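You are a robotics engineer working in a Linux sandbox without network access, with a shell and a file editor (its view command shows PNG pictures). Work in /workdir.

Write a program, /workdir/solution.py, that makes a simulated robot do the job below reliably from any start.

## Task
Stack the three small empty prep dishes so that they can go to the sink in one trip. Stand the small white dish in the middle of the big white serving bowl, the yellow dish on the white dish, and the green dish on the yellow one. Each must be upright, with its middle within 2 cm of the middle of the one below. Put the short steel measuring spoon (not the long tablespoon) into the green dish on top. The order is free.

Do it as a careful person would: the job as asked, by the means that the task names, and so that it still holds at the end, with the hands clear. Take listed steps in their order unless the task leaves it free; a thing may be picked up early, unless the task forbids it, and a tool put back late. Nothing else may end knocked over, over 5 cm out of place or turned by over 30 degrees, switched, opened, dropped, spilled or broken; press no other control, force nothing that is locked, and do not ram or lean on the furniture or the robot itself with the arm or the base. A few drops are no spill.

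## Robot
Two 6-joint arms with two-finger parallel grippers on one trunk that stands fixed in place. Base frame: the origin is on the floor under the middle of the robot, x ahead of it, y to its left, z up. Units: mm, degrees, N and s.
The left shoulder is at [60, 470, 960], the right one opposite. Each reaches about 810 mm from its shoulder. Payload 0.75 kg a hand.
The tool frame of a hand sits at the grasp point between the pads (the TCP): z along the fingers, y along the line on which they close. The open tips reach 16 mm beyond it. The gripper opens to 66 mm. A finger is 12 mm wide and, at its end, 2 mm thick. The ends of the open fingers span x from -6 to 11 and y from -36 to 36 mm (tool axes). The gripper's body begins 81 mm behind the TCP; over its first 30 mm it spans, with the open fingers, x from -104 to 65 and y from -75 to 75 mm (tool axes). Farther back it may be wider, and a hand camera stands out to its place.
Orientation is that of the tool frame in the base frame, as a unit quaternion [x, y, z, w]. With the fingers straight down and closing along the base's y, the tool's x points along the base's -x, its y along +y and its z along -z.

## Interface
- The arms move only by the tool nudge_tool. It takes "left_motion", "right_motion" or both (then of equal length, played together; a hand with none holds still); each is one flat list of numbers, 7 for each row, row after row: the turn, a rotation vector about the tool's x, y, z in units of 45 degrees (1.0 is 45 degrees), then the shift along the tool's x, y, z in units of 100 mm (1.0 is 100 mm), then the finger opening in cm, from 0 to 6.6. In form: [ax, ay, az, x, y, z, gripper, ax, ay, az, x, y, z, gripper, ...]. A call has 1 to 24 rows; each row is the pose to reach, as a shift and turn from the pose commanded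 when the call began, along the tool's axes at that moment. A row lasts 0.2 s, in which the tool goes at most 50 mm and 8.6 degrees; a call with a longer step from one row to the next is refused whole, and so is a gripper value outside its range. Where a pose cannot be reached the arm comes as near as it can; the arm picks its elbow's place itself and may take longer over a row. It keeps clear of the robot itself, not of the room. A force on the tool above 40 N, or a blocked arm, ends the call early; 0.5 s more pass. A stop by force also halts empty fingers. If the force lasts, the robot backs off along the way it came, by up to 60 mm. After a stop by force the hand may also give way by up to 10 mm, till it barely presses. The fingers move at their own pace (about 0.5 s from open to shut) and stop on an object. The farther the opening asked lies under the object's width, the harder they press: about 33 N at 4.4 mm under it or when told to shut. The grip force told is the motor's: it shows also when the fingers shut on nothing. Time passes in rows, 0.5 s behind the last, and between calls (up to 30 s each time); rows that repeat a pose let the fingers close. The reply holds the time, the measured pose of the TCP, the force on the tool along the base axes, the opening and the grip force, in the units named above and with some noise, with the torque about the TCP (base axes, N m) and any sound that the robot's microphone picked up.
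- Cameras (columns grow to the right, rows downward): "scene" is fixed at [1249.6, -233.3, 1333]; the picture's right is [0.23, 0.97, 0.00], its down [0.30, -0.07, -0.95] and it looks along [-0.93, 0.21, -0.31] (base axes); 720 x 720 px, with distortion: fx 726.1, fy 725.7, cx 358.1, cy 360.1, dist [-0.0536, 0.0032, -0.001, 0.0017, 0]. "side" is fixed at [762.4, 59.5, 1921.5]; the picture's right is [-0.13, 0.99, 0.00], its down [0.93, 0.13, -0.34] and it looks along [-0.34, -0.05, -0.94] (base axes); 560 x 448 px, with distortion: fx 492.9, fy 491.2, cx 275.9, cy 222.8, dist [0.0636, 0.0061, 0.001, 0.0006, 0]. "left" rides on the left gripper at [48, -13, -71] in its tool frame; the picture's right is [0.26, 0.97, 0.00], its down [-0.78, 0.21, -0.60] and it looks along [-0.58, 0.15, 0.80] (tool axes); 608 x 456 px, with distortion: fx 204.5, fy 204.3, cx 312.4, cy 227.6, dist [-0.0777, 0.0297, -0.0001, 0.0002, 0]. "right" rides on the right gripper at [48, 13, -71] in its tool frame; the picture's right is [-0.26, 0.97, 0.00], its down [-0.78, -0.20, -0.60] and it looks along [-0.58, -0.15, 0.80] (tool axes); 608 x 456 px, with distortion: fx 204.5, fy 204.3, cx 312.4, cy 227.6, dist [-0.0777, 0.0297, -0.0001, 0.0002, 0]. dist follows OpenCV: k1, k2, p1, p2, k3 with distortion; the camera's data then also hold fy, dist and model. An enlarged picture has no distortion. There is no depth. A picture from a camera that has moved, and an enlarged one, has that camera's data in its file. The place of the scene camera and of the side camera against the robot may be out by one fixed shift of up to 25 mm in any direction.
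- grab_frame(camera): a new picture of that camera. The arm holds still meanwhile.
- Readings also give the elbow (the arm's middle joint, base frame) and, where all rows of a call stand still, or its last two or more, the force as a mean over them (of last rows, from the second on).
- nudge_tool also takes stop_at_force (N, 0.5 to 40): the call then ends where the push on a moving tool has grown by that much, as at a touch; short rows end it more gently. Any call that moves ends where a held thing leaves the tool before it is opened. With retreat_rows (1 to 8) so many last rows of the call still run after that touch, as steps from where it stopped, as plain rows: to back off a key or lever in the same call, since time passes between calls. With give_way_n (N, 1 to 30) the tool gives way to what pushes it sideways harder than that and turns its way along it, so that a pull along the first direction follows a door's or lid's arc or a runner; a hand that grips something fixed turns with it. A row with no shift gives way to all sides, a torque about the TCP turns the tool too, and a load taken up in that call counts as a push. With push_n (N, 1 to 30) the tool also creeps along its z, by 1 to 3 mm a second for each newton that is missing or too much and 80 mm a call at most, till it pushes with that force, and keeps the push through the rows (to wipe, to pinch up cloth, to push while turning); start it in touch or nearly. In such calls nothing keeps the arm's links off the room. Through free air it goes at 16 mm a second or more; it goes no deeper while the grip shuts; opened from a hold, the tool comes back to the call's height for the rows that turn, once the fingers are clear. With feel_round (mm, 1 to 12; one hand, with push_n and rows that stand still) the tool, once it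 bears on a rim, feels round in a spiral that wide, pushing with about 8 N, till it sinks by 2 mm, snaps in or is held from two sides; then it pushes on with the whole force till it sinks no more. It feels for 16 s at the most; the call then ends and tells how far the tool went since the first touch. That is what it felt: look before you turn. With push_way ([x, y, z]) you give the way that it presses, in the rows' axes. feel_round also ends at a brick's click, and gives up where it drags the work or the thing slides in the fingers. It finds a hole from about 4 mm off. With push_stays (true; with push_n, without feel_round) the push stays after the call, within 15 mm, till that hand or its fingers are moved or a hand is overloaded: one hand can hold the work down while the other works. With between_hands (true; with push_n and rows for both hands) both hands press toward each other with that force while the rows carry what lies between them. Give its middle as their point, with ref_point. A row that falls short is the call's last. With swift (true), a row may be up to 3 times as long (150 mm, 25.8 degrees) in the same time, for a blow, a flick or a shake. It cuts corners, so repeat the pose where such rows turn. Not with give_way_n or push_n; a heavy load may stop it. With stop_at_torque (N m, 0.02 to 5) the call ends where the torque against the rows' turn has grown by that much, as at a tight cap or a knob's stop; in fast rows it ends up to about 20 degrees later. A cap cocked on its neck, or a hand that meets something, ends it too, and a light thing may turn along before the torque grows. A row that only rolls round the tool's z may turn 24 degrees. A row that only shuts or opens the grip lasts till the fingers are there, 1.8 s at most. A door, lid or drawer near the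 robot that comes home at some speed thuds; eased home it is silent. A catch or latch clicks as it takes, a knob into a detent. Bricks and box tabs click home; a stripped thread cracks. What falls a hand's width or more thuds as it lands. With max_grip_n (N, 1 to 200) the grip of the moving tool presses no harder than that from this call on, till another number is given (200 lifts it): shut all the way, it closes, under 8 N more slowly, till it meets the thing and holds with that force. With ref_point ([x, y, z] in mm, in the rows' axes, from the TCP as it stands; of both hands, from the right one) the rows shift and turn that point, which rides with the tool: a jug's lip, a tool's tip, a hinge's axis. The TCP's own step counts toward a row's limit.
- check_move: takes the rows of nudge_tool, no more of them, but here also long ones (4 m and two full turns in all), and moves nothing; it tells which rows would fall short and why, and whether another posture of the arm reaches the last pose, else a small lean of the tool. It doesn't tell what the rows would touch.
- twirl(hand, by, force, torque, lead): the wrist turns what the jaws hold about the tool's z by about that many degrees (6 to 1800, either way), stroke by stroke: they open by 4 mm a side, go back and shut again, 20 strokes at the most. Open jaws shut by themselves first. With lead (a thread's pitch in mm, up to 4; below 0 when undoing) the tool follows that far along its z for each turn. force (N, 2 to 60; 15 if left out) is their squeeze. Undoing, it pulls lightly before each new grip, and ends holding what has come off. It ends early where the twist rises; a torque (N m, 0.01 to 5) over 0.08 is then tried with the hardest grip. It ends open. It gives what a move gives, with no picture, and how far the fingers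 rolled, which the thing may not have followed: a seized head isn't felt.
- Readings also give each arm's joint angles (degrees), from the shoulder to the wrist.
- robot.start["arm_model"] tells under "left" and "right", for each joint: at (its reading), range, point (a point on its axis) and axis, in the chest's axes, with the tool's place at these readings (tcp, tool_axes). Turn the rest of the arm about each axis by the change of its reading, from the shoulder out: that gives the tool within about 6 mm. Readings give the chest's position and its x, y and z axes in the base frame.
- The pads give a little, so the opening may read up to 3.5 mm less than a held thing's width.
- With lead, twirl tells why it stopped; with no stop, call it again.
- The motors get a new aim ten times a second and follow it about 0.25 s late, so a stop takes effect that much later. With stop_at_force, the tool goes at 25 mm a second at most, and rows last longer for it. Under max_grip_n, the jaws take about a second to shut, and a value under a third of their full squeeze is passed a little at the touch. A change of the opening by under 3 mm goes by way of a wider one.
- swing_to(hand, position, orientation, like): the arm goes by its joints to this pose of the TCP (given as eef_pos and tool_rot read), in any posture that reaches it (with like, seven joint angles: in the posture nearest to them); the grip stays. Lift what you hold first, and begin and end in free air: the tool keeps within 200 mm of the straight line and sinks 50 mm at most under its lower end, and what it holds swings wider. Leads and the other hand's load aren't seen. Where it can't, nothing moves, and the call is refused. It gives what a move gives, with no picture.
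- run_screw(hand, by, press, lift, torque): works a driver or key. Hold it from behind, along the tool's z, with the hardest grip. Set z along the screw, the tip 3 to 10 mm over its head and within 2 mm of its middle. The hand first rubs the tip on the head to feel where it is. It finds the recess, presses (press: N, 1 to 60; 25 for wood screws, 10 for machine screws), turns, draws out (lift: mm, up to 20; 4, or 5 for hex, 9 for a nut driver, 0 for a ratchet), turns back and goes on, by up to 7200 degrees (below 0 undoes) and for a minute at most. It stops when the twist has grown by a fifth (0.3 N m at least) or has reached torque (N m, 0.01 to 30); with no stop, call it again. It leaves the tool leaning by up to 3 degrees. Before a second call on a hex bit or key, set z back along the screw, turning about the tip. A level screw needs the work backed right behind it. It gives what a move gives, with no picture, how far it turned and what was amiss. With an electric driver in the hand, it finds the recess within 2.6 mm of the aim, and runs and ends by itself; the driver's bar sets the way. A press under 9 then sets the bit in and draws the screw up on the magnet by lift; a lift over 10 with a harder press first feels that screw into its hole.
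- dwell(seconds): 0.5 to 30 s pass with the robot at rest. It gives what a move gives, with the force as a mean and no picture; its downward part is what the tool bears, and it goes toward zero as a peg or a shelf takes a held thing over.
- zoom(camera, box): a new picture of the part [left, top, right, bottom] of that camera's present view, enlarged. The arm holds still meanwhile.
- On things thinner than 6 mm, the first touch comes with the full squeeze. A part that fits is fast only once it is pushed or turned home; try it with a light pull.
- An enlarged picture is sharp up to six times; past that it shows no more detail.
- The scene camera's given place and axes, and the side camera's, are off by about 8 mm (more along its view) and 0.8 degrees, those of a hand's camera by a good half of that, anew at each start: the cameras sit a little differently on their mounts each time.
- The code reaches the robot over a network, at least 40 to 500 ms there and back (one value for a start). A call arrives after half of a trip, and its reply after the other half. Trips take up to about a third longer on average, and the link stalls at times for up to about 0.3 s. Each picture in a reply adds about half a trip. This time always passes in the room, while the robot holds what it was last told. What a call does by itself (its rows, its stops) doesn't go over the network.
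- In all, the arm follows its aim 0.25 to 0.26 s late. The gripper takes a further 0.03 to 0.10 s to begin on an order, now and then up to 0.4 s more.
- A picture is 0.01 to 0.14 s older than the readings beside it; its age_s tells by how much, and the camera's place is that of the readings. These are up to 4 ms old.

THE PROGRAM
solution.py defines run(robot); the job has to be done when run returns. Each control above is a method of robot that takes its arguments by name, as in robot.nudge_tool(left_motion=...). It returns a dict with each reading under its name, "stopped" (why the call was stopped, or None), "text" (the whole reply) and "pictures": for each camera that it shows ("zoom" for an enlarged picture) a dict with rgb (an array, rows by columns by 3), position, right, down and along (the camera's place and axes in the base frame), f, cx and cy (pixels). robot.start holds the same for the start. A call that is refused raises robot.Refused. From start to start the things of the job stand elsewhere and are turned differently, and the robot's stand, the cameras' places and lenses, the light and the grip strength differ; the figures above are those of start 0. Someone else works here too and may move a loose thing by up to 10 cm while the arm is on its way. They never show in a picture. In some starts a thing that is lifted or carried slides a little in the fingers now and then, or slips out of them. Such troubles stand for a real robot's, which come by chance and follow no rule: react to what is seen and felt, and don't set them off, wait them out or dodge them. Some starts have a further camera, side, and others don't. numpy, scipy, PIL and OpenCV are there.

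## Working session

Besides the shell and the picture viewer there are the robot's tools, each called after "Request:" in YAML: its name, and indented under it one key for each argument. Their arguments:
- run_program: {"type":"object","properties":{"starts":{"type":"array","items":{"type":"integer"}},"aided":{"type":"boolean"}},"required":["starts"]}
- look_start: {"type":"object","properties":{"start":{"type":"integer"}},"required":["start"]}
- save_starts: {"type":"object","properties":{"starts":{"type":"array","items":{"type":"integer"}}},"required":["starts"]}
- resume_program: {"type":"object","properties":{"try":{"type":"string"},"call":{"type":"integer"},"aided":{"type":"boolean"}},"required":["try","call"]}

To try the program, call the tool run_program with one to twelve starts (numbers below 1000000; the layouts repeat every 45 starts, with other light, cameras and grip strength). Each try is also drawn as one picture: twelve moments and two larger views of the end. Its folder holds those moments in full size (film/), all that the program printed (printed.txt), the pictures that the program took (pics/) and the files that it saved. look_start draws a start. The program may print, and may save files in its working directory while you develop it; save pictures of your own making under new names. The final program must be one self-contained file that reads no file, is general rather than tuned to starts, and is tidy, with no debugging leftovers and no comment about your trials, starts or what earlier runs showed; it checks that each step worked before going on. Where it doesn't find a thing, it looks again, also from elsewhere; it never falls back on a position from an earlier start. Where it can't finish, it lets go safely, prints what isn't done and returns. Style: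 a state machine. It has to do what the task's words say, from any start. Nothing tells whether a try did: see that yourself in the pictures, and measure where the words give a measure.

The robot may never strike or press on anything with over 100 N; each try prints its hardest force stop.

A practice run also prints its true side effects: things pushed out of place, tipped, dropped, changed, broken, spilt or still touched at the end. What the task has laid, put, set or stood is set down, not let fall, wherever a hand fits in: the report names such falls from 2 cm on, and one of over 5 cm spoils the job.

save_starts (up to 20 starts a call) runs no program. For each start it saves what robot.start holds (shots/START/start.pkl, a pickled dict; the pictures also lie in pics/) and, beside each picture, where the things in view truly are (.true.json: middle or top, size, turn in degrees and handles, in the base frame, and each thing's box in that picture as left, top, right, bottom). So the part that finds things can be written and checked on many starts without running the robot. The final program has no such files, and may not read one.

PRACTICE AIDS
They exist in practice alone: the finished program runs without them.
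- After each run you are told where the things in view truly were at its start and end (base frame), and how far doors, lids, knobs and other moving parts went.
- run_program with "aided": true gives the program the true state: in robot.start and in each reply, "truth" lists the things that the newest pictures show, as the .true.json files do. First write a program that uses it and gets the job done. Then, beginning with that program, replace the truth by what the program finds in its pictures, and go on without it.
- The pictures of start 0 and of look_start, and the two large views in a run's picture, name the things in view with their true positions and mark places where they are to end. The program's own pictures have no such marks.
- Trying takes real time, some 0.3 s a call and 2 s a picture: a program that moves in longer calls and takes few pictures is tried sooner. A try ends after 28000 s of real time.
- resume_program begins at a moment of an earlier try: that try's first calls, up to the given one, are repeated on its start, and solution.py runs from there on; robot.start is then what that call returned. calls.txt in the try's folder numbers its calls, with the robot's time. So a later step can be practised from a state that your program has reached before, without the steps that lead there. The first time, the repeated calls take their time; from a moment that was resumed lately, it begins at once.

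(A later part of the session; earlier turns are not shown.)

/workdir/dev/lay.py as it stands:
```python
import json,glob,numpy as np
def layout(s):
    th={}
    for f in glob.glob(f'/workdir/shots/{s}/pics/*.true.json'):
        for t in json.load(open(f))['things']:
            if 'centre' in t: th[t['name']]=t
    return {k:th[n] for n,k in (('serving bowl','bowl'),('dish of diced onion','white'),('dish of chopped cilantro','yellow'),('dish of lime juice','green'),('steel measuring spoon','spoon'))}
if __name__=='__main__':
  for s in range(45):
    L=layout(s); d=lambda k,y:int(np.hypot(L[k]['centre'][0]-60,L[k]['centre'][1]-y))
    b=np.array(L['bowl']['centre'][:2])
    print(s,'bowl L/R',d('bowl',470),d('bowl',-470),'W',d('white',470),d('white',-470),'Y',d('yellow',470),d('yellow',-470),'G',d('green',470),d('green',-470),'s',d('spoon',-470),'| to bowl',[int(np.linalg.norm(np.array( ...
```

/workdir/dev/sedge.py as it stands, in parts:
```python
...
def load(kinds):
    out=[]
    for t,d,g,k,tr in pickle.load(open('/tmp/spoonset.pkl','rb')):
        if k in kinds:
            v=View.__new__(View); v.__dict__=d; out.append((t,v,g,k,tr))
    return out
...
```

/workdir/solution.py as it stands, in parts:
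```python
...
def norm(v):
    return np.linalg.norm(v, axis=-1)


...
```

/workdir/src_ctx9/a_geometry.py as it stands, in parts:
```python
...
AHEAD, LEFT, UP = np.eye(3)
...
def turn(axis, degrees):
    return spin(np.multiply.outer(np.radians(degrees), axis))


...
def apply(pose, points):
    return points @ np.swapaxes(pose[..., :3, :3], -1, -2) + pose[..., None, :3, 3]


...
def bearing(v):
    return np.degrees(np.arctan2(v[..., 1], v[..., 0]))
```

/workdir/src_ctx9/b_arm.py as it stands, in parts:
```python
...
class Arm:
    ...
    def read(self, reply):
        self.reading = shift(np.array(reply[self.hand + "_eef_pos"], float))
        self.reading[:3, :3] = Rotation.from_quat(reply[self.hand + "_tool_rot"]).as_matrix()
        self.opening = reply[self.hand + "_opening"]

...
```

View /workdir/dev/end028.png

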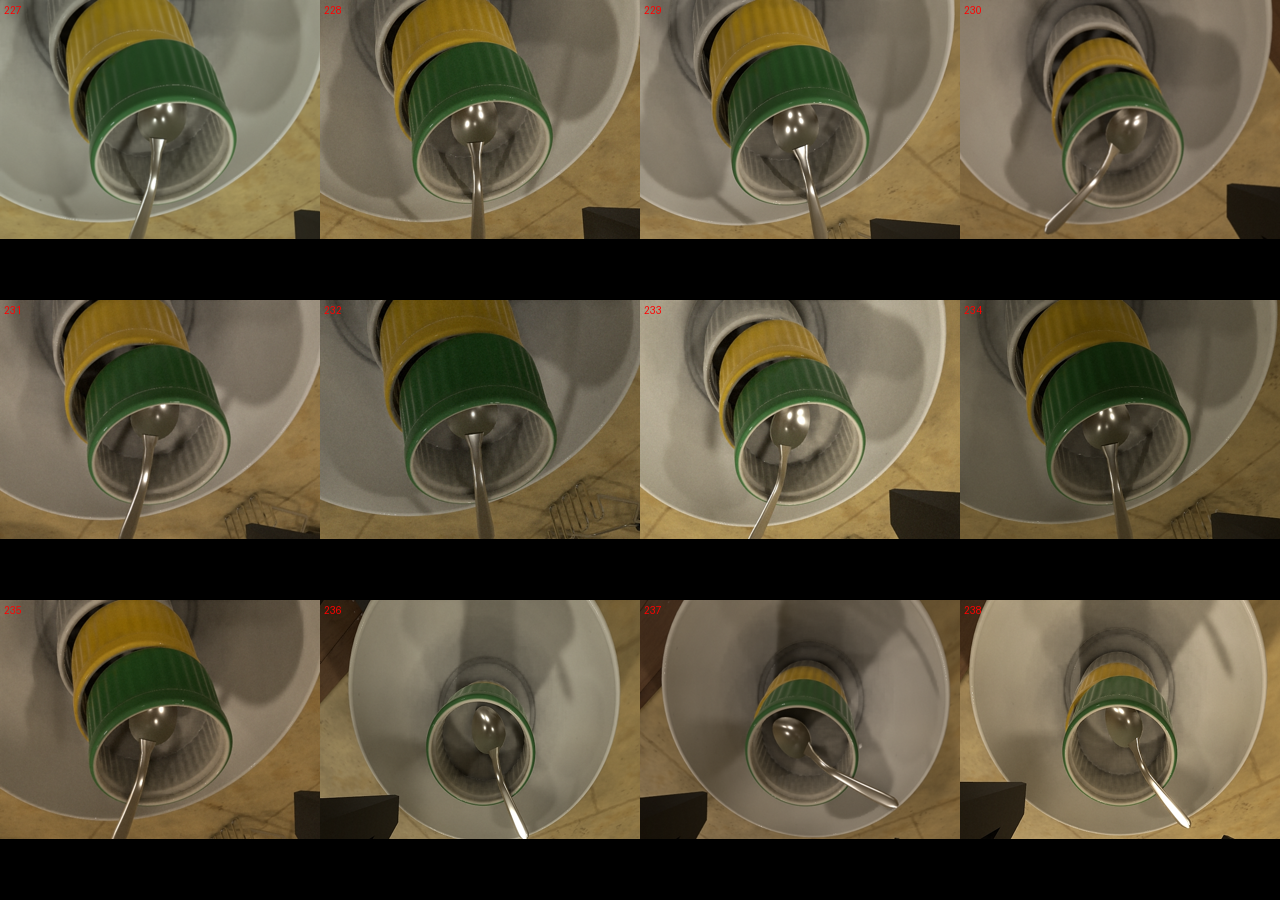

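Request:
run_program:
  starts: [239,240,241,242,243,244,245,246,247,248,249,250]
  aided: false

```text
start 239: the program ran to its end; ended at 311 s after 152 calls; force stops 0; side effects: none; picture: runs/029_start239/film.png
truly, at the start (base frame, mm): dish of diced onion middle [423.0, 315.0, 933.0], turned 5.0 degrees; serving bowl top [410.0, 73.0, 918.0], turned -90.0 degrees; dish of chopped cilantro middle [627.0, 207.0, 933.0], turned 120.0 degrees; dish of lime juice middle [493.0, -164.0, 933.0], turned 93.0 degrees; steel measuring spoon middle [401.0, -191.0, 919.0], turned 86.0 degrees; serving bowl middle [410.0, 73.0, 960.0], turned -90.0 degrees
truly, at the end (base frame, mm): dish of diced onion middle [411.0, 70.0, 941.0], turned -19.0 degrees; serving bowl top [410.0, 73.0, 918.0], turned -90.0 degrees; dish of chopped cilantro middle [404.0, 76.0, 987.0], turned 119.0 degrees; dish of lime juice middle [401.0, 80.0, 1033.0], turned 95.0 degrees; steel measuring spoon middle [430.0, 98.0, 1047.0], turned -178.0 degrees; potato masher middle [560.0, 493.0, 940.0], turned -90.0 degrees
CARRY: stopped in row 1 (right hand): the held thing left the tool; the commanded pose is now the measured one
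The dishes are stacked and the spoon is in the green one.

start 240: the program ran to its end; ended at 295 s after 139 calls; force stops 0; side effects: none; picture: runs/029_start240/film.png
truly, at the start (base frame, mm): dish of diced onion middle [303.0, 403.0, 933.0], turned -91.0 degrees; serving bowl top [366.0, 100.0, 918.0], turned -90.0 degrees; dish of chopped cilantro middle [583.0, 198.0, 933.0], turned 162.0 degrees; dish of lime juice middle [574.0, 0.0, 933.0], turned 175.0 degrees; steel measuring spoon middle [295.0, -101.0, 919.0], turned -101.0 degrees; serving bowl middle [366.0, 100.0, 960.0], turned -90.0 degrees; potato masher middle [516.0, 520.0, 940.0], turned -90.0 degrees; fork middle [596.0, 520.0, 921.0], turned -90.0 degrees
truly, at the end (base frame, mm): dish of diced onion middle [366.0, 101.0, 941.0], turned -127.0 degrees; serving bowl top [366.0, 100.0, 918.0], turned -90.0 degrees; dish of chopped cilantro middle [362.0, 108.0, 987.0], turned 113.0 degrees; dish of lime juice middle [361.0, 114.0, 1033.0], turned -176.0 degrees; steel measuring spoon middle [389.0, 122.0, 1047.0], turned -172.0 degrees; potato masher middle [516.0, 520.0, 940.0], turned -90.0 degrees
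truly, parts that move: second worktop cupboard drawer slides from 0 (shut) to 340 (open) mm: 0 at the start, 0 to 0 on the way, 0 at the end; third worktop cupboard drawer slides from 0 (shut) to 340 (open) mm: 0 at the start, 0 to 0 on the way, 0 at the end
The dishes are stacked and the spoon is in the green one.

start 241: the program ran to its end; ended at 289 s after 139 calls; force stops 0; side effects: none; picture: runs/029_start241/film.png
truly, at the start (base frame, mm): dish of diced onion middle [383.0, 366.0, 933.0], turned 115.0 degrees; serving bowl top [382.0, 105.0, 918.0], turned 18.0 degrees; dish of chopped cilantro middle [658.0, 238.0, 933.0], turned 60.0 degrees; dish of lime juice middle [586.0, -161.0, 933.0], turned 76.0 degrees; steel measuring spoon middle [376.0, -257.0, 919.0], turned -96.0 degrees; serving bowl middle [382.0, 105.0, 960.0], turned 18.0 degrees; potato masher middle [560.0, 460.0, 940.0], turned -90.0 degrees
truly, at the end (base frame, mm): dish of diced onion middle [383.0, 105.0, 941.0], turned 103.0 degrees; serving bowl top [382.0, 105.0, 918.0], turned 18.0 degrees; dish of chopped cilantro middle [379.0, 109.0, 987.0], turned 33.0 degrees; dish of lime juice middle [376.0, 114.0, 1033.0], turned 145.0 degrees; steel measuring spoon middle [403.0, 129.0, 1047.0], turned -178.0 degrees; potato masher middle [560.0, 460.0, 940.0], turned -90.0 degrees
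truly, parts that move: fourth worktop cupboard drawer slides from 0 (shut) to 340 (open) mm: 0 at the start, 0 to 0 on the way, 0 at the end
The dishes are stacked and the spoon is in the green one.

start 242: the program ran to its end; ended at 235 s after 124 calls; force stops 0; side effects: none; picture: runs/029_start242/film.png
truly, at the start (base frame, mm): dish of diced onion middle [305.0, 316.0, 933.0], turned -120.0 degrees; serving bowl top [410.0, 30.0, 918.0], turned -90.0 degrees; dish of chopped cilantro middle [623.0, 208.0, 933.0], turned 51.0 degrees; dish of lime juice middle [566.0, -232.0, 933.0], turned -90.0 degrees; steel measuring spoon middle [409.0, -300.0, 919.0], turned 144.0 degrees; serving bowl middle [410.0, 30.0, 960.0], turned -90.0 degrees; potato masher middle [560.0, 450.0, 940.0], turned -90.0 degrees
truly, at the end (base frame, mm): dish of diced onion middle [412.0, 29.0, 941.0], turned -128.0 degrees; serving bowl top [410.0, 30.0, 918.0], turned -90.0 degrees; dish of chopped cilantro middle [405.0, 34.0, 987.0], turned 31.0 degrees; dish of lime juice middle [403.0, 41.0, 1033.0], turned -82.0 degrees; steel measuring spoon middle [432.0, 46.0, 1046.0], turned -153.0 degrees; potato masher middle [560.0, 450.0, 940.0], turned -90.0 degrees
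truly, parts that move: third worktop cupboard drawer slides from 0 (shut) to 340 (open) mm: 0 at the start, 0 to 0 on the way, 0 at the end
The dishes are stacked and the spoon is in the green one.

start 243: the program ran to its end; ended at 317 s after 150 calls; force stops 0; side effects: none; picture: runs/029_start243/film.png
truly, at the start (base frame, mm): dish of diced onion middle [520.0, 392.0, 933.0], turned 51.0 degrees; serving bowl top [547.0, 57.0, 918.0], turned -89.0 degrees; dish of chopped cilantro middle [652.0, 263.0, 933.0], turned 69.0 degrees; dish of lime juice middle [662.0, -170.0, 933.0], turned 51.0 degrees; steel measuring spoon middle [525.0, -305.0, 919.0], turned 19.0 degrees; serving bowl middle [547.0, 57.0, 960.0], turned -89.0 degrees
truly, at the end (base frame, mm): dish of diced onion middle [524.0, 28.0, 941.0], turned 14.0 degrees; serving bowl top [523.0, 26.0, 918.0], turned -86.0 degrees; dish of chopped cilantro middle [520.0, 33.0, 987.0], turned 41.0 degrees; dish of lime juice middle [520.0, 39.0, 1033.0], turned 41.0 degrees; steel measuring spoon middle [549.0, 36.0, 1046.0], turned 175.0 degrees
truly, parts that move: second worktop cupboard drawer slides from 0 (shut) to 340 (open) mm: 0 at the start, 0 to 0 on the way, 0 at the end; third worktop cupboard drawer slides from 0 (shut) to 340 (open) mm: 0 at the start, 0 to 0 on the way, 0 at the end; fourth worktop cupboard drawer slides from 0 (shut) to 340 (open) mm: 0 at the start, 0 to 0 on the way, 0 at the end
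The dishes are stacked and the spoon is in the green one.

start 244: the program ran to its end; ended at 286 s after 128 calls; force stops 0; side effects: none; picture: runs/029_start244/film.png
truly, at the start (base frame, mm): dish of diced onion middle [437.0, 313.0, 933.0], turned -173.0 degrees; serving bowl top [484.0, 37.0, 918.0], turned 178.0 degrees; dish of chopped cilantro middle [748.0, 194.0, 933.0], turned -136.0 degrees; dish of lime juice middle [598.0, -208.0, 933.0], turned 32.0 degrees; steel measuring spoon middle [555.0, -370.0, 919.0], turned -27.0 degrees; serving bowl middle [484.0, 37.0, 960.0], turned 178.0 degrees
truly, at the end (base frame, mm): dish of diced onion middle [485.0, 38.0, 941.0], turned 175.0 degrees; serving bowl top [484.0, 37.0, 918.0], turned 178.0 degrees; dish of chopped cilantro middle [482.0, 41.0, 987.0], turned 143.0 degrees; dish of lime juice middle [479.0, 45.0, 1033.0], turned 39.0 degrees; steel measuring spoon middle [512.0, 55.0, 1047.0], turned -153.0 degrees
The dishes are stacked and the spoon is in the green one.

start 245: the program ran to its end; ended at 257 s after 127 calls; force stops 0; side effects: none; picture: runs/029_start245/film.png
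truly, at the start (base frame, mm): dish of diced onion middle [388.0, 308.0, 933.0], turned 72.0 degrees; serving bowl top [483.0, -26.0, 918.0], turned -88.0 degrees; dish of chopped cilantro middle [535.0, 206.0, 933.0], turned 145.0 degrees; dish of lime juice middle [560.0, -328.0, 933.0], turned -136.0 degrees; steel measuring spoon middle [344.0, -291.0, 919.0], turned 73.0 degrees; serving bowl middle [483.0, -26.0, 960.0], turned -88.0 degrees; potato masher middle [560.0, 430.0, 940.0], turned -90.0 degrees
truly, at the end (base frame, mm): dish of diced onion middle [485.0, -25.0, 941.0], turned 73.0 degrees; serving bowl top [483.0, -26.0, 918.0], turned -88.0 degrees; dish of chopped cilantro middle [480.0, -18.0, 987.0], turned 158.0 degrees; dish of lime juice middle [480.0, -12.0, 1033.0], turned -115.0 degrees; steel measuring spoon middle [509.0, -7.0, 1047.0], turned -179.0 degrees; potato masher middle [560.0, 430.0, 940.0], turned -90.0 degrees
The dishes are stacked and the spoon is in the green one.

start 246: the program ran to its end; ended at 334 s after 152 calls; force stops 0; side effects: none; picture: runs/029_start246/film.png
truly, at the start (base frame, mm): dish of diced onion middle [370.0, 358.0, 933.0], turned 126.0 degrees; serving bowl top [402.0, 71.0, 918.0], turned 0.0 degrees; dish of chopped cilantro middle [540.0, 269.0, 933.0], turned -154.0 degrees; dish of lime juice middle [505.0, -124.0, 933.0], turned 76.0 degrees; steel measuring spoon middle [398.0, -288.0, 919.0], turned -8.0 degrees; serving bowl middle [402.0, 71.0, 960.0], turned 0.0 degrees
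truly, at the end (base frame, mm): dish of diced onion middle [410.0, 69.0, 941.0], turned -169.0 degrees; serving bowl top [402.0, 71.0, 918.0], turned 0.0 degrees; dish of chopped cilantro middle [404.0, 73.0, 987.0], turned 176.0 degrees; dish of lime juice middle [399.0, 77.0, 1033.0], turned 81.0 degrees; steel measuring spoon middle [419.0, 104.0, 1047.0], turned -124.0 degrees; potato masher middle [560.0, 472.0, 940.0], turned -90.0 degrees
truly, parts that move: third worktop cupboard drawer slides from 0 (shut) to 340 (open) mm: 0 at the start, 0 to 0 on the way, 0 at the end
The dishes are stacked and the spoon is in the green one.

start 247: the program ran to its end; ended at 322 s after 153 calls; force stops 0; side effects: none; picture: runs/029_start247/film.png
truly, at the start (base frame, mm): dish of diced onion middle [418.0, 254.0, 933.0], turned -102.0 degrees; serving bowl top [591.0, 13.0, 918.0], turned -90.0 degrees; dish of chopped cilantro middle [605.0, 209.0, 933.0], turned 98.0 degrees; dish of lime juice middle [486.0, -208.0, 933.0], turned 139.0 degrees; steel measuring spoon middle [347.0, -302.0, 919.0], turned 78.0 degrees; serving bowl middle [591.0, 13.0, 960.0], turned -90.0 degrees
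truly, at the end (base frame, mm): dish of diced onion middle [548.0, 6.0, 941.0], turned -88.0 degrees; serving bowl top [548.0, 8.0, 918.0], turned -84.0 degrees; dish of chopped cilantro middle [542.0, 11.0, 987.0], turned 89.0 degrees; dish of lime juice middle [539.0, 19.0, 1033.0], turned 118.0 degrees; steel measuring spoon middle [571.0, 20.0, 1047.0], turned 180.0 degrees
The dishes are stacked and the spoon is in the green one.

start 248: the program ran to its end; ended at 363 s after 153 calls; force stops 0; side effects: none; picture: runs/029_start248/film.png
truly, at the start (base frame, mm): dish of diced onion middle [439.0, 432.0, 933.0], turned -165.0 degrees; serving bowl top [507.0, 120.0, 918.0], turned 180.0 degrees; dish of chopped cilantro middle [698.0, 311.0, 933.0], turned -1.0 degrees; dish of lime juice middle [489.0, -100.0, 933.0], turned 2.0 degrees; steel measuring spoon middle [499.0, -247.0, 919.0], turned -60.0 degrees; serving bowl middle [507.0, 120.0, 960.0], turned 180.0 degrees
truly, at the end (base frame, mm): dish of diced onion middle [507.0, 120.0, 941.0], turned 153.0 degrees; serving bowl top [507.0, 120.0, 918.0], turned 180.0 degrees; dish of chopped cilantro middle [500.0, 126.0, 987.0], turned -42.0 degrees; dish of lime juice middle [497.0, 128.0, 1033.0], turned 15.0 degrees; steel measuring spoon middle [528.0, 103.0, 1047.0], turned 117.0 degrees
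CARRY: stopped in row 12 (left hand): the held thing left the tool; the commanded pose is now the measured one
The dishes are stacked and the spoon is in the green one.

start 249: the program ran to its end; ended at 241 s after 127 calls; force stops 0; side effects: none; picture: runs/029_start249/film.png
truly, at the start (base frame, mm): dish of diced onion middle [327.0, 241.0, 933.0], turned -5.0 degrees; serving bowl top [384.0, 36.0, 918.0], turned 173.0 degrees; dish of chopped cilantro middle [555.0, 251.0, 933.0], turned 97.0 degrees; dish of lime juice middle [614.0, -109.0, 933.0], turned -167.0 degrees; steel measuring spoon middle [362.0, -232.0, 919.0], turned -100.0 degrees; serving bowl middle [384.0, 36.0, 960.0], turned 173.0 degrees
truly, at the end (base frame, mm): dish of diced onion middle [386.0, 38.0, 941.0], turned -19.0 degrees; serving bowl top [384.0, 36.0, 918.0], turned 173.0 degrees; dish of chopped cilantro middle [382.0, 46.0, 987.0], turned 71.0 degrees; dish of lime juice middle [377.0, 52.0, 1033.0], turned -152.0 degrees; steel measuring spoon middle [403.0, 61.0, 1046.0], turned -157.0 degrees; potato masher middle [560.0, 476.0, 940.0], turned -90.0 degrees
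truly, parts that move: third worktop cupboard drawer slides from 0 (shut) to 340 (open) mm: 0 at the start, 0 to 0 on the way, 0 at the end
The dishes are stacked and the spoon is in the green one.

start 250: the program ran to its end; ended at 301 s after 143 calls; force stops 0; side effects: none; picture: runs/029_start250/film.png
truly, at the start (base frame, mm): dish of diced onion middle [395.0, 293.0, 933.0], turned 147.0 degrees; serving bowl top [410.0, -37.0, 918.0], turned -90.0 degrees; dish of chopped cilantro middle [612.0, 152.0, 933.0], turned -153.0 degrees; dish of lime juice middle [541.0, -275.0, 933.0], turned 97.0 degrees; steel measuring spoon middle [347.0, -357.0, 919.0], turned -48.0 degrees; serving bowl middle [410.0, -37.0, 960.0], turned -90.0 degrees
truly, at the end (base frame, mm): dish of diced onion middle [413.0, -39.0, 941.0], turned 139.0 degrees; serving bowl top [410.0, -37.0, 918.0], turned -90.0 degrees; dish of chopped cilantro middle [410.0, -34.0, 987.0], turned 174.0 degrees; dish of lime juice middle [408.0, -30.0, 1033.0], turned -130.0 degrees; steel measuring spoon middle [435.0, -20.0, 1047.0], turned -156.0 degrees; potato masher middle [560.0, 383.0, 940.0], turned -90.0 degrees
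The dishes are stacked and the spoon is in the green one.
```

```bash
cd /workdir && cmp solution.py dev/solution_028.py && cat > dev/ends.py <<'E'
import sys, glob
from PIL import Image, ImageDraw
run=sys.argv[1]; ims=[]
for d in sorted(glob.glob(f'/workdir/runs/{run}_start*')):
    z=sorted(glob.glob(d+'/pics/*zoom*.png'))
    im=Image.open(z[-1]).convert('RGB'); im.thumbnail((320,250)); ImageDraw.Draw(im).text((4,4),d[-3:],fill=(255,0,0)); ims.append(im)
M=Image.new('RGB',(1280,750))
for i,im in enumerate(ims): M.paste(im,(i%4*320,i//4*250))
M.save(f'/workdir/dev/end{run}.png')
E
python dev/ends.py 029; python - <<'E'
import numpy as np
R={239:[(410,73),(410,73),(411,70),(404,76),(401,80),(430,98)],
240:[(366,100),(366,100),(366,101),(362,108),(361,114),(389,122)],
241:[(382,105),(382,105),(383,105),(379,109),(376,114),(403,129)],
242:[(410,30),(410,30),(412,29),(405,34),(403,41),(432,46)],
243:[(547,57),(523,26),(524,28),(520,33),(520,39),(549,36)],
244:[(484,37),(484,37),(485,38),(482,41),(479,45),(512,55)],
245:[(483,-26),(483,-26),(485,-25),(480,-18),(480,-12),(509,-7)],
246:[(402,71),(402,71),(410,69),(404,73),(399,77),(419,104)],
247:[(591,13),(548,8),(548,6),(542,11),(539,19),(571,20)],
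248:[(507,120),(507,120),(507,120),(500,126),(497,128),(528,103)],
249:[(384,36),(384,36),(386,38),(382,46),(377,52),(403,61)],
250:[(410,-37),(410,-37),(413,-39),(410,-34),(408,-30),(435,-20)]}
for k,v in R.items():
    p=[np.array(x,float) for x in v]
    print(k,'bowl moved %.0f'%np.linalg.norm(p[1]-p[0]),'offsets',[round(float(np.linalg.norm(p[i+1]-p[i])),1) for i in (1,2,3,4)])
E
```

```text
239 bowl moved 0 offsets [3.2, 9.2, 5.0, 34.1]
240 bowl moved 0 offsets [1.0, 8.1, 6.1, 29.1]
241 bowl moved 0 offsets [1.0, 5.7, 5.8, 30.9]
242 bowl moved 0 offsets [2.2, 8.6, 7.3, 29.4]
243 bowl moved 39 offsets [2.2, 6.4, 6.0, 29.2]
244 bowl moved 0 offsets [1.4, 4.2, 5.0, 34.5]
245 bowl moved 0 offsets [2.2, 8.6, 6.0, 29.4]
246 bowl moved 0 offsets [8.2, 7.2, 6.4, 33.6]
247 bowl moved 43 offsets [2.0, 7.8, 8.5, 32.0]
248 bowl moved 0 offsets [0.0, 9.2, 3.6, 39.8]
249 bowl moved 0 offsets [2.8, 8.9, 7.8, 27.5]
250 bowl moved 0 offsets [3.6, 5.8, 4.5, 28.8]
```

View /workdir/dev/end029.png

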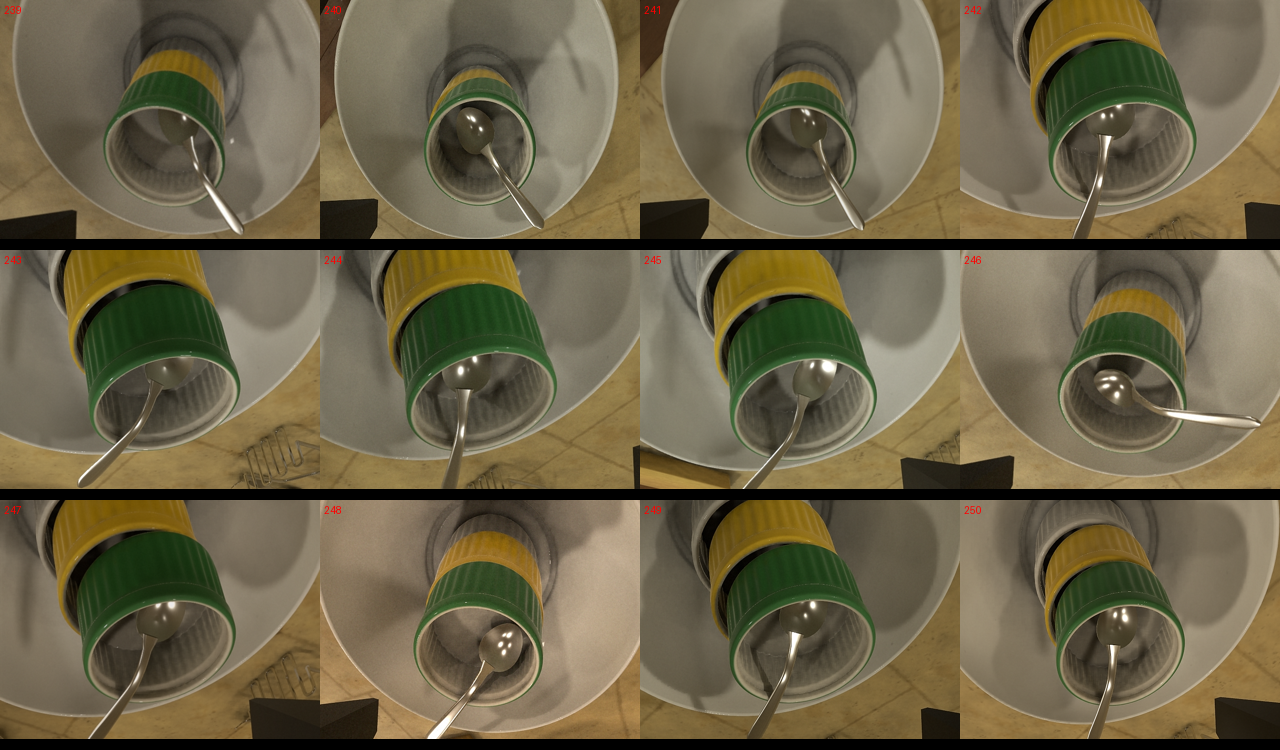

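```bash
cd /workdir && python - <<'E'
import numpy as np
S={227:(427,62,453,78,-150),228:(395,54,420,76,-135),229:(393,63,412,95,-123),230:(371,-50,400,-57,174),231:(472,-30,499,-25,-163),232:(546,3,570,19,-143),233:(389,-4,422,2,-159),234:(464,7,489,29,-135),235:(492,-41,522,-39,-168),236:(374,166,406,172,173),237:(406,127,429,145,-147),238:(378,71,406,84,-180),
239:(401,80,430,98,-178),240:(361,114,389,122,-172),241:(376,114,403,129,-178),242:(403,41,432,46,-153),243:(520,39,549,36,175),244:(479,45,512,55,-153),245:(480,-12,509,-7,-179),246:(399,77,419,104,-124),247:(539,19,571,20,180),248:(497,128,528,103,117),249:(377,52,403,61,-157),250:(408,-30,435,-20,-156)}
for k,(x,y,a,b,h) in S.items():
    d=np.array([a-x,b-y]); h=np.radians(h); print(k,'along %.1f across %.1f'%(d@[np.cos(h),np.sin(h)],d@[-np.sin(h),np.cos(h)]))
E
tail -42 runs/029_start248/calls.txt | cut -c1-140; ls runs/029_start248/pics | tail -16
```

```text
227 along -30.5 across -0.9
228 along -33.2 across 2.1
229 along -37.2 across -1.5
230 along -29.6 across 3.9
231 along -27.3 across 3.1
232 along -28.8 across 1.7
233 along -33.0 across 6.2
234 along -33.2 across 2.1
235 along -29.8 across 4.3
236 along -31.0 across -9.9
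237 along -29.1 across -2.6
238 along -28.0 across -13.0
239 along -29.6 across -17.0
240 along -28.8 across -4.0
241 along -27.5 across -14.0
242 along -28.1 across 8.7
243 along -29.2 across 0.5
244 along -33.9 across 6.1
245 along -29.1 across -4.5
246 along -33.6 across 1.5
247 along -32.0 across -1.0
248 along -36.3 across -16.3
249 along -27.4 across 1.9
250 along -28.7 across 1.8
112 265.1 s nudge_tool
113 266.9 s nudge_tool
114 271.3 s nudge_tool
115 271.6 s grab_frame
116 276.9 s nudge_tool
117 281.3 s nudge_tool
118 281.6 s grab_frame
119 283.1 s zoom
120 290.2 s nudge_tool
121 292.9 s nudge_tool
122 294.2 s nudge_tool
123 294.5 s grab_frame
124 296.6 s nudge_tool
125 296.8 s grab_frame
126 299.7 s nudge_tool
127 301.3 s nudge_tool
128 302.8 s nudge_tool
129 304.4 s nudge_tool
130 305.6 s nudge_tool
131 307.4 s nudge_tool
132 309.1 s nudge_tool
133 309.4 s grab_frame
134 312.5 s nudge_tool
135 318.1 s nudge_tool
136 323.3 s nudge_tool
137 323.5 s grab_frame
138 326.5 s nudge_tool
139 326.9 s grab_frame
140 330.6 s nudge_tool
141 330.9 s grab_frame
142 332.9 s nudge_tool
143 334.9 s nudge_tool
144 336.7 s nudge_tool
145 338.5 s nudge_tool
146 342.1 s nudge_tool
147 344.7 s nudge_tool
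148 350.3 s nudge_tool
149 352.1 s nudge_tool
150 356.9 s nudge_tool
151 357.2 s grab_frame
152 358.5 s zoom
153 363.2 s nudge_tool
154_right.json
154_right.png
156_right.json
156_right.png
165_right.json
165_right.png
169_right.json
169_right.png
172_right.json
172_right.png
174_right.json
174_right.png
185_left.json
185_left.png
186_zoom.json
186_zoom.png
```

```bash
cd /workdir && python - <<'E'
import glob, json, numpy as np
from PIL import Image, ImageDraw
M=Image.new('RGB',(1280,960))
for r,s in enumerate((248,239,229)):
    d=glob.glob(f'runs/02[89]_start{s}')[0]
    fs=sorted(glob.glob(d+'/pics/*.png'))
    for c,f in enumerate(fs[-5:-2]):
        im=Image.open(f).convert('RGB'); j=json.load(open(f[:-3]+'json')); im=im.resize((426,320)); ImageDraw.Draw(im).text((4,4),f[-25:],fill=(255,0,0)); M.paste(im,(c*426,r*320))
M.save('dev/tmp.png')
E
cat dev/hook.py | head -90; cat dev/env.py | head -60
```

```text
# ======== dev hook
import pickle, time, traceback
NAMES={'serving bowl':'bowl','dish of diced onion':'white','dish of chopped cilantro':'yellow','dish of lime juice':'green','steel measuring spoon':'spoon'}
np.set_printoptions(suppress=True,precision=1,linewidth=220)
class Spy:
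    def __init__(s,robot):
        s.r=robot; s.start=robot.start; s.Refused=robot.Refused; s.log=[]; s.T={}; s.n=0; s.job=None; s.state=''; s.out=open('out.txt','w'); s.upd(robot.start); s.t=0
    def upd(s,r):
        for t in r.get('truth',[]):
            if t['name'] in NAMES and 'centre' in t: s.T[NAMES[t['name']]]=t
    def tp(s,k):
        t=s.T[k]; return shift(np.array(t['centre'],float)+UP*{'bowl':50,'spoon':-9}.get(k,23))@turn(UP,t['yaw'] if k=='spoon' else 0)
    def say(s,*a): print(s.n,*a,file=s.out,flush=True)
    def __getattr__(s,name):
        def f(**kw):
            r=getattr(s.r,name)(**kw); s.n+=1; s.upd(r); j=s.job; s.t=r.get('time_s',s.t)
            s.log.append(dict(n=s.n,call=name,kw=kw,state=s.state,name=j.name,hand=j.arm.hand,holding=j.holding,grip=j.grip,things=dict(j.things),mounts={k:v.pose for k,v in j.mounts.items()},tints=dict(j.tints),mis={h:a.misreading.copy() for h,a in j.arms.items()},berth=j.berth,T=dict(s.T),r={k:v for k,v in r.items() if k not in('pictures','truth')}))
            if r.get('stopped') or 'thud' in r['text']: s.say('  TEXT',(r.get('stopped') or '')[:90],r.get(j.arm.hand+'_eef_pos'),r.get(j.arm.hand+'_contact_force'),[l for l in r['text'].split('\n') if 'ound' in l or 'thud' in l])
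            return r
        return f
def run(robot):
    spy=Spy(robot); job=spy.job=Job(spy); moves=[]
    def wrap_state(st):
        f=getattr(job,st.name.lower())
        def g():
            spy.state=st.name; nx=f(); k=job.name; a=job.arm; x=''
            if k in spy.T: x='%s tilt %s'%(spy.T[k]['centre'],spy.T[k]['tilt'])
            if st is State.PLAN and job.grip is not None and nx is not State.FINISH: x+=' tilt %.0f tip %s stop %s'%(180-lean(job.grip),apply(job.grip,FINGERTIP[None])[0],None if job.stopover is None else place(job.stopover))
            spy.say('t%.0f'%spy.t,st.name,k,a.hand,'->',nx and nx.name,'open',a.opening,x); return nx
        setattr(job,st.name.lower(),g)
    for st in State: wrap_state(st)
    def wrap_see(nm):
        f=getattr(job,nm)
        def g(view,name,*a,**k):
            r=f(view,name,*a,**k)
            spy.say('   ',nm,name,'MISS' if not r else 'q%.2f s%.2f err %s tilt %s'%(r.quality,r.score,place(r.pose)-place(spy.tp(name)) if name in spy.T else place(r.pose),np.degrees(r.pose[:2,2]) if name!='spoon' else (round(bearing(r.pose[:3,0])),round(np.degrees(np.arctan2(*r.pose[2,1:3]))),spy.T.get('spoon',{}).get('yaw'),spy.T.get('spoon',{}).get('tilt'))),'' if not(r and view.arm) else view.arm.misreading[2:5]*[1,57.3,57.3]); return r
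        setattr(job,nm,g)
    wrap_see('find'); wrap_see('measure'); wrap_see('refind')
    ct=job.confirm_top
    def g3(view):
        r=ct(view)
        return r
    job.confirm_top=g3
    global glint
    gl=glint
    def glint(v,d):
        x=gl(v,d); spy.say('    glint %.3f'%x); return x
    ms=job.measure_support
    def g2(view,mm):
        k=SUPPORT[job.name]; b=place(job.things[k]); r=ms(view,mm); n=job.name
        spy.say('    support',k,r,'change',place(job.things[k])-b,'rel',(place(job.things[k])-place(spy.tp(k)))-(place(job.things[n])-place(spy.tp(n))) if k in spy.T and n in spy.T else ''); return r
    job.measure_support=g2
    ts=job.track_stack
    def g4(view,mm,dg):
        s=ts(view,mm,dg)
        if dg>2: spy.say('    stack q%.2f s%.2f'%(s.quality,s.score),'change',place(s.pose)-place(job.things['bowl']),'tilt',np.degrees(s.pose[:2,2]))
        return s
    job.track_stack=g4
    fs=job.feel_and_see
    def g(view):
        r=fs(view); k=job.name; spy.say('    held',r,'open',job.arm.opening,'tip',apply(job.grip,FINGERTIP[None])[0],'tilt %.0f'%(180-lean(job.grip)),'err',place(job.things[k])-place(spy.tp(k)) if k in spy.T else '',np.degrees(job.things[k][:2,2]),spy.T.get(k,{}).get('tilt')); return r
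    job.feel_and_see=g
    for a in job.arms.values():
        def mk(a,f):
            def g(path,touching=False):
                p0=a.pose; f(path,touching); moves.append(dict(n=spy.n,h=a.hand,state=spy.state,touch=touching,p0=p0,want=pose_for(a.hand,path[-1])[0],pose=a.pose,cmd=a.command,model=a.model.copy(),path=np.array(path)))
            return g
        a.follow=mk(a,a.follow)
    try: MAIN(job,spy)
    except Exception: print(traceback.format_exc()[-900:])
    pickle.dump((spy.log,moves),open('log.pkl','wb'))

def MAIN(job,spy): job.run()
import sys,time,pickle,json,glob,os;sys.path.insert(0,'/workdir/dev')
from lay import layout
from mont import mont,lab
for f in sorted(glob.glob('/workdir/src/[a-e]_*.py')): exec(compile(open(f).read(),f,'exec'))
np.set_printoptions(suppress=True,precision=1,linewidth=220)
def tpose(k,t):
    c=np.array(t['centre'],float); return shift(c+UP*{'bowl':50,'spoon':-9}.get(k,23))@turn(UP,t['yaw'] if k=='spoon' else 0)
def poses(s): return {k:tpose(k,t) for k,t in layout(s).items()}
def start(s): return pickle.load(open(f'/workdir/shots/{s}/start.pkl','rb'))
def rpose(r,h):
    p=shift(np.array(r[h+'_eef_pos'],float)); p[:3,:3]=Rotation.from_quat(r[h+'_tool_rot']).as_matrix(); return p
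def canvas(v,z=1,g=.75): return cv2.resize((255*(np.clip(v.rgb[...,::-1],0,255)/255)**g).astype(np.uint8),None,fx=z,fy=z,interpolation=cv2.INTER_CUBIC)
def dots(im,v,pose,edges,z=1):
    if len(edges)==0: return im
    a,o,c=edge_offsets(v,pose,edges,2)
    for u,oo,cc in zip(v.project(apply(pose,edges[:,:3])),o,c): cv2.circle(im,tuple(np.round((u+.5)*z-.5).astype(int)),1+(z>2),(255,0,0) if abs(oo)<1 and cc>.4 else (0,0,255),-1)
    return im
def show(im,v,name,pose,z=1):
    e=outline(name,place(relative(pose,v.camera))); return dots(im,v,pose,e[v.sees(apply(pose,e[:,:3]))],z)
def runlog(run):
    d=glob.glob(f'/workdir/runs/{run}*')[0]; L,M=pickle.load(open(d+'/log.pkl','rb'))
    fs=iter(sorted((f for f in glob.glob(d+'/pics/*.png') if '/000_' not in f),key=lambda f:int(os.path.basename(f).split('_')[0])))
    for e in L:
        e['dir']=d
        if e['call'] in('grab_frame','zoom'): e['file']=next(fs)
    return L,M
def picture(e):
    f=e['file']; p=json.load(open(f[:-3]+'json')); p['rgb']=cv2.imread(f)[...,::-1]; return p
def logview(e):
    p=picture(e); h=e['kw']['camera']; L=e
    if h not in HANDS: return View(p)
    cam=View(p).camera; return p,h
def rect(v,c,half=90,step=.5,z=8):
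    g=np.stack(np.broadcast_arrays(*np.ogrid[c[0]-half:c[0]+half:step,c[1]-half:c[1]+half:step],910.+z),-1); return v.sample(v.rgb,v.project(g))
def oldview(e,skew=(0,0,0),dz=0,L=None):
    """view of a log entry of the old runs, with a given misreading"""
    p=picture(e); h=e['kw']['camera']
    if h not in HANDS: v=View(p); v.counter=counter_colour(v); return v
    r=[x for x in L[:e['n']] if h+'_eef_pos' in x['r']][-1]['r']; T=rpose(r,h)
    m=next((x['mounts'][h] for x in L[e['n']:] if h in x['mounts']),np.eye(4))
    A=moved(T,np.r_[0,0,dz,np.radians(skew)])
    v=View(p,A@m@np.linalg.inv(T)); v.cover_fingers(A,r[h+'_opening']); v.tool=A
    v.counter=next((x['tints'][h] for x in L[e['n']:] if h in x['tints']),v.counter); return v
def lview(L,n,after=False):
    """view of log entry n, with the calibration of that time (or after it)"""
    e=L[n-1]; p=picture(e); h=e['kw']['camera']
    if h not in HANDS: v=View(p); v.counter=counter_colour(v); return v
    r=[x for x in L[:n] if h+'_eef_pos' in x['r']][-1]['r']; T=rpose(r,h)
    m=next((x['mounts'][h] for x in L[n:] if h in x['mounts']),np.eye(4))
    A=moved(T,(L[min(n,len(L)-1)] if after else e)['mis'][h])
    v=View(p,A@m@np.linalg.inv(T)); v.cover_fingers(A,r[h+'_opening']); v.tool=A; v.opening=r[h+'_opening']
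    v.counter=next((x['tints'][h] for x in L[n:] if h in x['tints']),v.counter); return v
def showspoon(im,v,P,z=1,col=(255,0,0)):
    pts=np.vstack([SPOON_HEAD+SPOON_HEAD_AXES*AROUND[::4,:3,0],along_handle(np.arange(-62.,27,6))])
    for u in v.project(apply(P,pts)): cv2.circle(im,tuple(np.round((u+.5)*z-.5).astype(int)),1,col,-1)
    return im
```

View /workdir/dev/tmp.png

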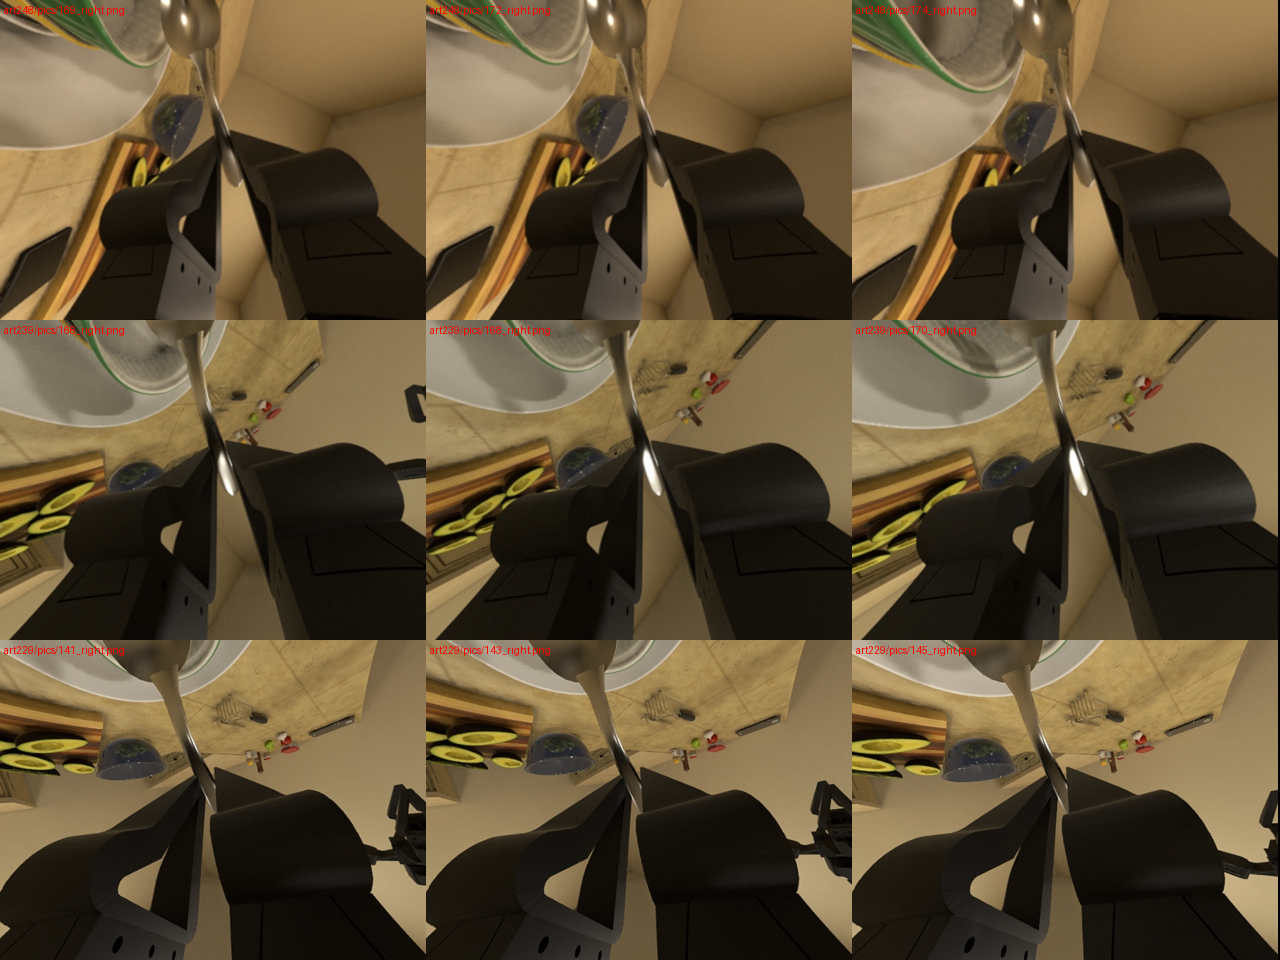

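```bash
cd /workdir && cat > dev/spoonend.py <<'E'
exec(open('/workdir/dev/env.py').read())
import re
rows=[]
for run in sys.argv[1:]:
  for d in sorted(glob.glob(f'/workdir/runs/{run}_start*')):
    if not os.path.exists(d+'/log.pkl'): continue
    L,M=pickle.load(open(d+'/log.pkl','rb'))
    sd=[i for i,e in enumerate(L) if e['state']=='SET_DOWN' and e['name']=='spoon' and e['holding']]
    if not sd or 'spoon' not in L[-1]['T']: continue
    e=L[sd[-1]]; B=e['berth']
    if B[2,3]>100: continue
    x=B[:3,0]; hd=bearing(x); pitch=-np.degrees(np.arcsin(x[2])); R=np.linalg.inv(turn(UP,hd)@turn(LEFT,pitch))@B; roll=np.degrees(np.arctan2(R[2,1],R[1,1]))
    def rel(T,h):
        dd=np.array(T['spoon']['centre'],float)-T['green']['centre']; return (turn(UP,-h)[:3,:3]@dd)
    des=turn(UP,-hd)[:3,:3]@(apply(B,np.array([[0,0,9.]]))[0]+23*UP)
    Tl=[x for x in L[:sd[-1]+1] if x['call']=='grab_frame'][-1]
    est=Tl['things']['spoon']
    after=next(x for x in L[sd[-1]+1:] if x['call']=='grab_frame')
    F=L[-1]['T']; yaw=F['spoon']['yaw']
    dy=(yaw-hd+180)%360-180
    r=rel(F,yaw); gm=np.array(F['green']['centre'])-e['T']['green']['centre']
    print(d[-12:],'pitch %.0f roll %4.0f'%(pitch,roll),'open %.1f'%e['r'].get(e['hand']+'_opening',0),'des',des,'held',rel(e['T'],hd),'end',rel(F,hd),'dyaw %4.0f'%dy,'own',r[:2],'r %.0f'%norm(r[:2]),'tilt',F['spoon']['tilt'])
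E
python dev/spoonend.py 020 021 022 023 024 025 026 027 | sort -k5 -n
```

```text
020_start187 pitch 48 roll  -80 open 0.8 des [-16.5   2.   37.3] held [-37.    5.8  35. ] end [-22.4  44.2  -1. ] dyaw  -38 own [-44.8  21. ] r 49 tilt 20
025_start203 pitch 38 roll  -80 open 7.9 des [-21.9   2.   31.7] held [-23.8   0.8  32. ] end [-32.9 -17.3  14. ] dyaw    2 own [-33.4 -16.1] r 37 tilt 24
020_start190 pitch 38 roll  -40 open 7.9 des [-21.1   1.3  32.6] held [-20.   1.  35.] end [-30.  -3.  14.] dyaw    4 own [-30.1  -0.9] r 30 tilt 25
020_start191 pitch 48 roll  -40 open 7.4 des [-15.6   1.3  38.1] held [-17.9   2.1  30. ] end [-30.4 -10.9  14. ] dyaw    0 own [-30.4 -10.9] r 32 tilt 23
024_start194 pitch 48 roll  -40 open 8.2 des [-15.6   1.3  38.1] held [-17.1   1.   36. ] end [-29.5 -12.1  14. ] dyaw    4 own [-30.3 -10. ] r 32 tilt 23
025_start201 pitch 48 roll  -40 open 7.9 des [-15.6   1.3  38.1] held [-17.2   1.5  36. ] end [-32.9 -10.8  14. ] dyaw    1 own [-33.1 -10.3] r 35 tilt 24
025_start211 pitch 48 roll  -40 open 8.0 des [-15.6   1.3  38.1] held [-19.9  -1.7  38. ] end [-31.7 -15.8  14. ] dyaw   -1 own [-31.5 -16.4] r 35 tilt 24
020_start181 pitch 48 roll  -20 open 7.8 des [-15.4   0.7  38.3] held [-12.5   0.3  40. ] end [-28.9   4.   13. ] dyaw    1 own [-28.8   4.5] r 29 tilt 23
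020_start182 pitch 48 roll  -20 open 8.8 des [-15.4   0.7  38.3] held [-13.9  -2.5  36. ] end [-28.5   2.9  13. ] dyaw    2 own [-28.4   3.9] r 29 tilt 24
020_start186 pitch 48 roll  -20 open 7.3 des [-15.4   0.7  38.3] held [-16.1   0.1  43. ] end [-30.6   5.   14. ] dyaw   -2 own [-30.8   3.9] r 31 tilt 24
020_start188 pitch 38 roll  -20 open 8.2 des [-20.9   0.7  32.9] held [-21.9   0.3  34. ] end [-31.8   2.7  14. ] dyaw   -4 own [-31.9   0.5] r 32 tilt 23
020_start189 pitch 58 roll  -20 open 7.7 des [-9.   0.7 42.7] held [-9.7  2.5 39. ] end [-36.7  -1.5  14. ] dyaw    9 own [-36.5   4.2] r 37 tilt 24
024_start197 pitch 48 roll  -20 open 9.0 des [-15.4   0.7  38.3] held [-14.5   1.   33. ] end [-27.7   5.8  13. ] dyaw    1 own [-27.6   6.3] r 28 tilt 23
024_start199 pitch 58 roll  -20 open 7.8 des [-9.   0.7 42.7] held [-9.9  2.4 37. ] end [-30.   -0.4  14. ] dyaw    9 own [-29.7   4.3] r 30 tilt 24
025_start202 pitch 58 roll  -20 open 7.7 des [-9.   0.7 42.7] held [-9.2 -2.  40. ] end [-31.3   1.8  14. ] dyaw    2 own [-31.2   2.9] r 31 tilt 24
025_start204 pitch 38 roll  -20 open 9.2 des [-20.9   0.7  32.9] held [-19.4  -1.5  36. ] end [-27.7   2.1  13. ] dyaw   -5 own [-27.7  -0.3] r 28 tilt 22
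025_start205 pitch 38 roll  -20 open 8.4 des [-20.9   0.7  32.9] held [-15.9  -2.7  38. ] end [-24.3   3.5  13. ] dyaw  -10 own [-24.5  -0.8] r 25 tilt 22
025_start209 pitch 58 roll  -20 open 7.4 des [-9.   0.7 42.7] held [-9.8 -0.7 37. ] end [-31.9   3.1  14. ] dyaw    3 own [-31.7   4.7] r 32 tilt 24
025_start210 pitch 58 roll  -20 open 7.8 des [-9.   0.7 42.7] held [-9.8  0.2 38. ] end [-37.6  -0.1  14. ] dyaw    6 own [-37.4   3.8] r 38 tilt 24
026_start216 pitch 48 roll  -20 open 7.9 des [-15.4   0.7  38.3] held [-13.5   4.1  42. ] end [-31.1   6.8  14. ] dyaw    4 own [-30.5   8.9] r 32 tilt 24
027_start214 pitch 48 roll  -20 open 8.1 des [-15.4   0.7  38.3] held [-16.3  -0.7  41. ] end [-33.3  -0.8  14. ] dyaw    1 own [-33.3  -0.2] r 33 tilt 23
027_start223 pitch 48 roll  -20 open 7.8 des [-15.4   0.7  38.3] held [-13.8   4.8  43. ] end [-30.9   8.2  14. ] dyaw    6 own [-29.9  11.4] r 32 tilt 23
020_start184 pitch 58 roll    0 open 7.8 des [-8.9  0.  42.8] held [-13.6   0.2  45. ] end [-39.2   1.9  15. ] dyaw   -3 own [-39.2  -0.2] r 39 tilt 25
020_start185 pitch 38 roll   -0 open 7.8 des [-20.8  -0.   33. ] held [-18.2  -3.6  35. ] end [-30.3  -3.5  13. ] dyaw    2 own [-30.4  -2.5] r 31 tilt 23
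020_start192 pitch 58 roll    0 open 9.0 des [-8.9  0.  42.8] held [-13.1   3.   43. ] end [-38.3   2.5  15. ] dyaw   -1 own [-38.4   1.8] r 38 tilt 27
021_start183 pitch 58 roll    0 open 7.8 des [-8.9  0.  42.8] held [-9.2  0.7 45. ] end [-33.9  -8.5  14. ] dyaw   11 own [-34.9  -1.9] r 35 tilt 24
022_start168 pitch 48 roll    0 open 7.9 des [-15.3   0.   38.4] held [-17.5  -2.2  37. ] end [-33.9  -1.5  14. ] dyaw    0 own [-33.9  -1.5] r 34 tilt 24
025_start206 pitch 48 roll    0 open 9.2 des [-15.3   0.   38.4] held [-18.3  -1.8  34. ] end [-31.2  -6.   14. ] dyaw    4 own [-31.6  -3.8] r 32 tilt 23
025_start207 pitch 48 roll    0 open 7.8 des [-15.3  -0.   38.4] held [-15.6   0.   41. ] end [-33.2  -0.7  14. ] dyaw    0 own [-33.2  -0.7] r 33 tilt 23
025_start212 pitch 38 roll    0 open 8.9 des [-20.8  -0.   33. ] held [-20.2  -1.   34. ] end [-31.   -1.7  14. ] dyaw    2 own [-31.1  -0.6] r 31 tilt 23
027_start221 pitch 48 roll   -0 open 7.9 des [-15.3  -0.   38.4] held [-13.4  -1.6  41. ] end [-31.   -7.6  14. ] dyaw    9 own [-31.8  -2.7] r 32 tilt 23
027_start224 pitch 48 roll    0 open 9.0 des [-15.3  -0.   38.4] held [-12.7   1.1  40. ] end [-28.4  -0.4  14. ] dyaw    2 own [-28.4   0.6] r 28 tilt 24
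025_start208 pitch 58 roll   20 open 7.8 des [-9.  -0.7 42.7] held [-9.   2.8 43. ] end [-32.7  -1.5  14. ] dyaw   -6 own [-32.4  -4.9] r 33 tilt 24
026_start219 pitch 48 roll   20 open 0.0 des [-15.4  -0.7  38.3] held [-6.5  9.7 51. ] end [-1.9 38.4 15. ] dyaw  -85 own [-38.4   1.4] r 38 tilt 24
026_start220 pitch 48 roll   40 open 7.3 des [-15.6  -1.3  38.1] held [-14.6  -0.2  42. ] end [-24.8  11.8  13. ] dyaw  -18 own [-27.2   3.6] r 27 tilt 23
```

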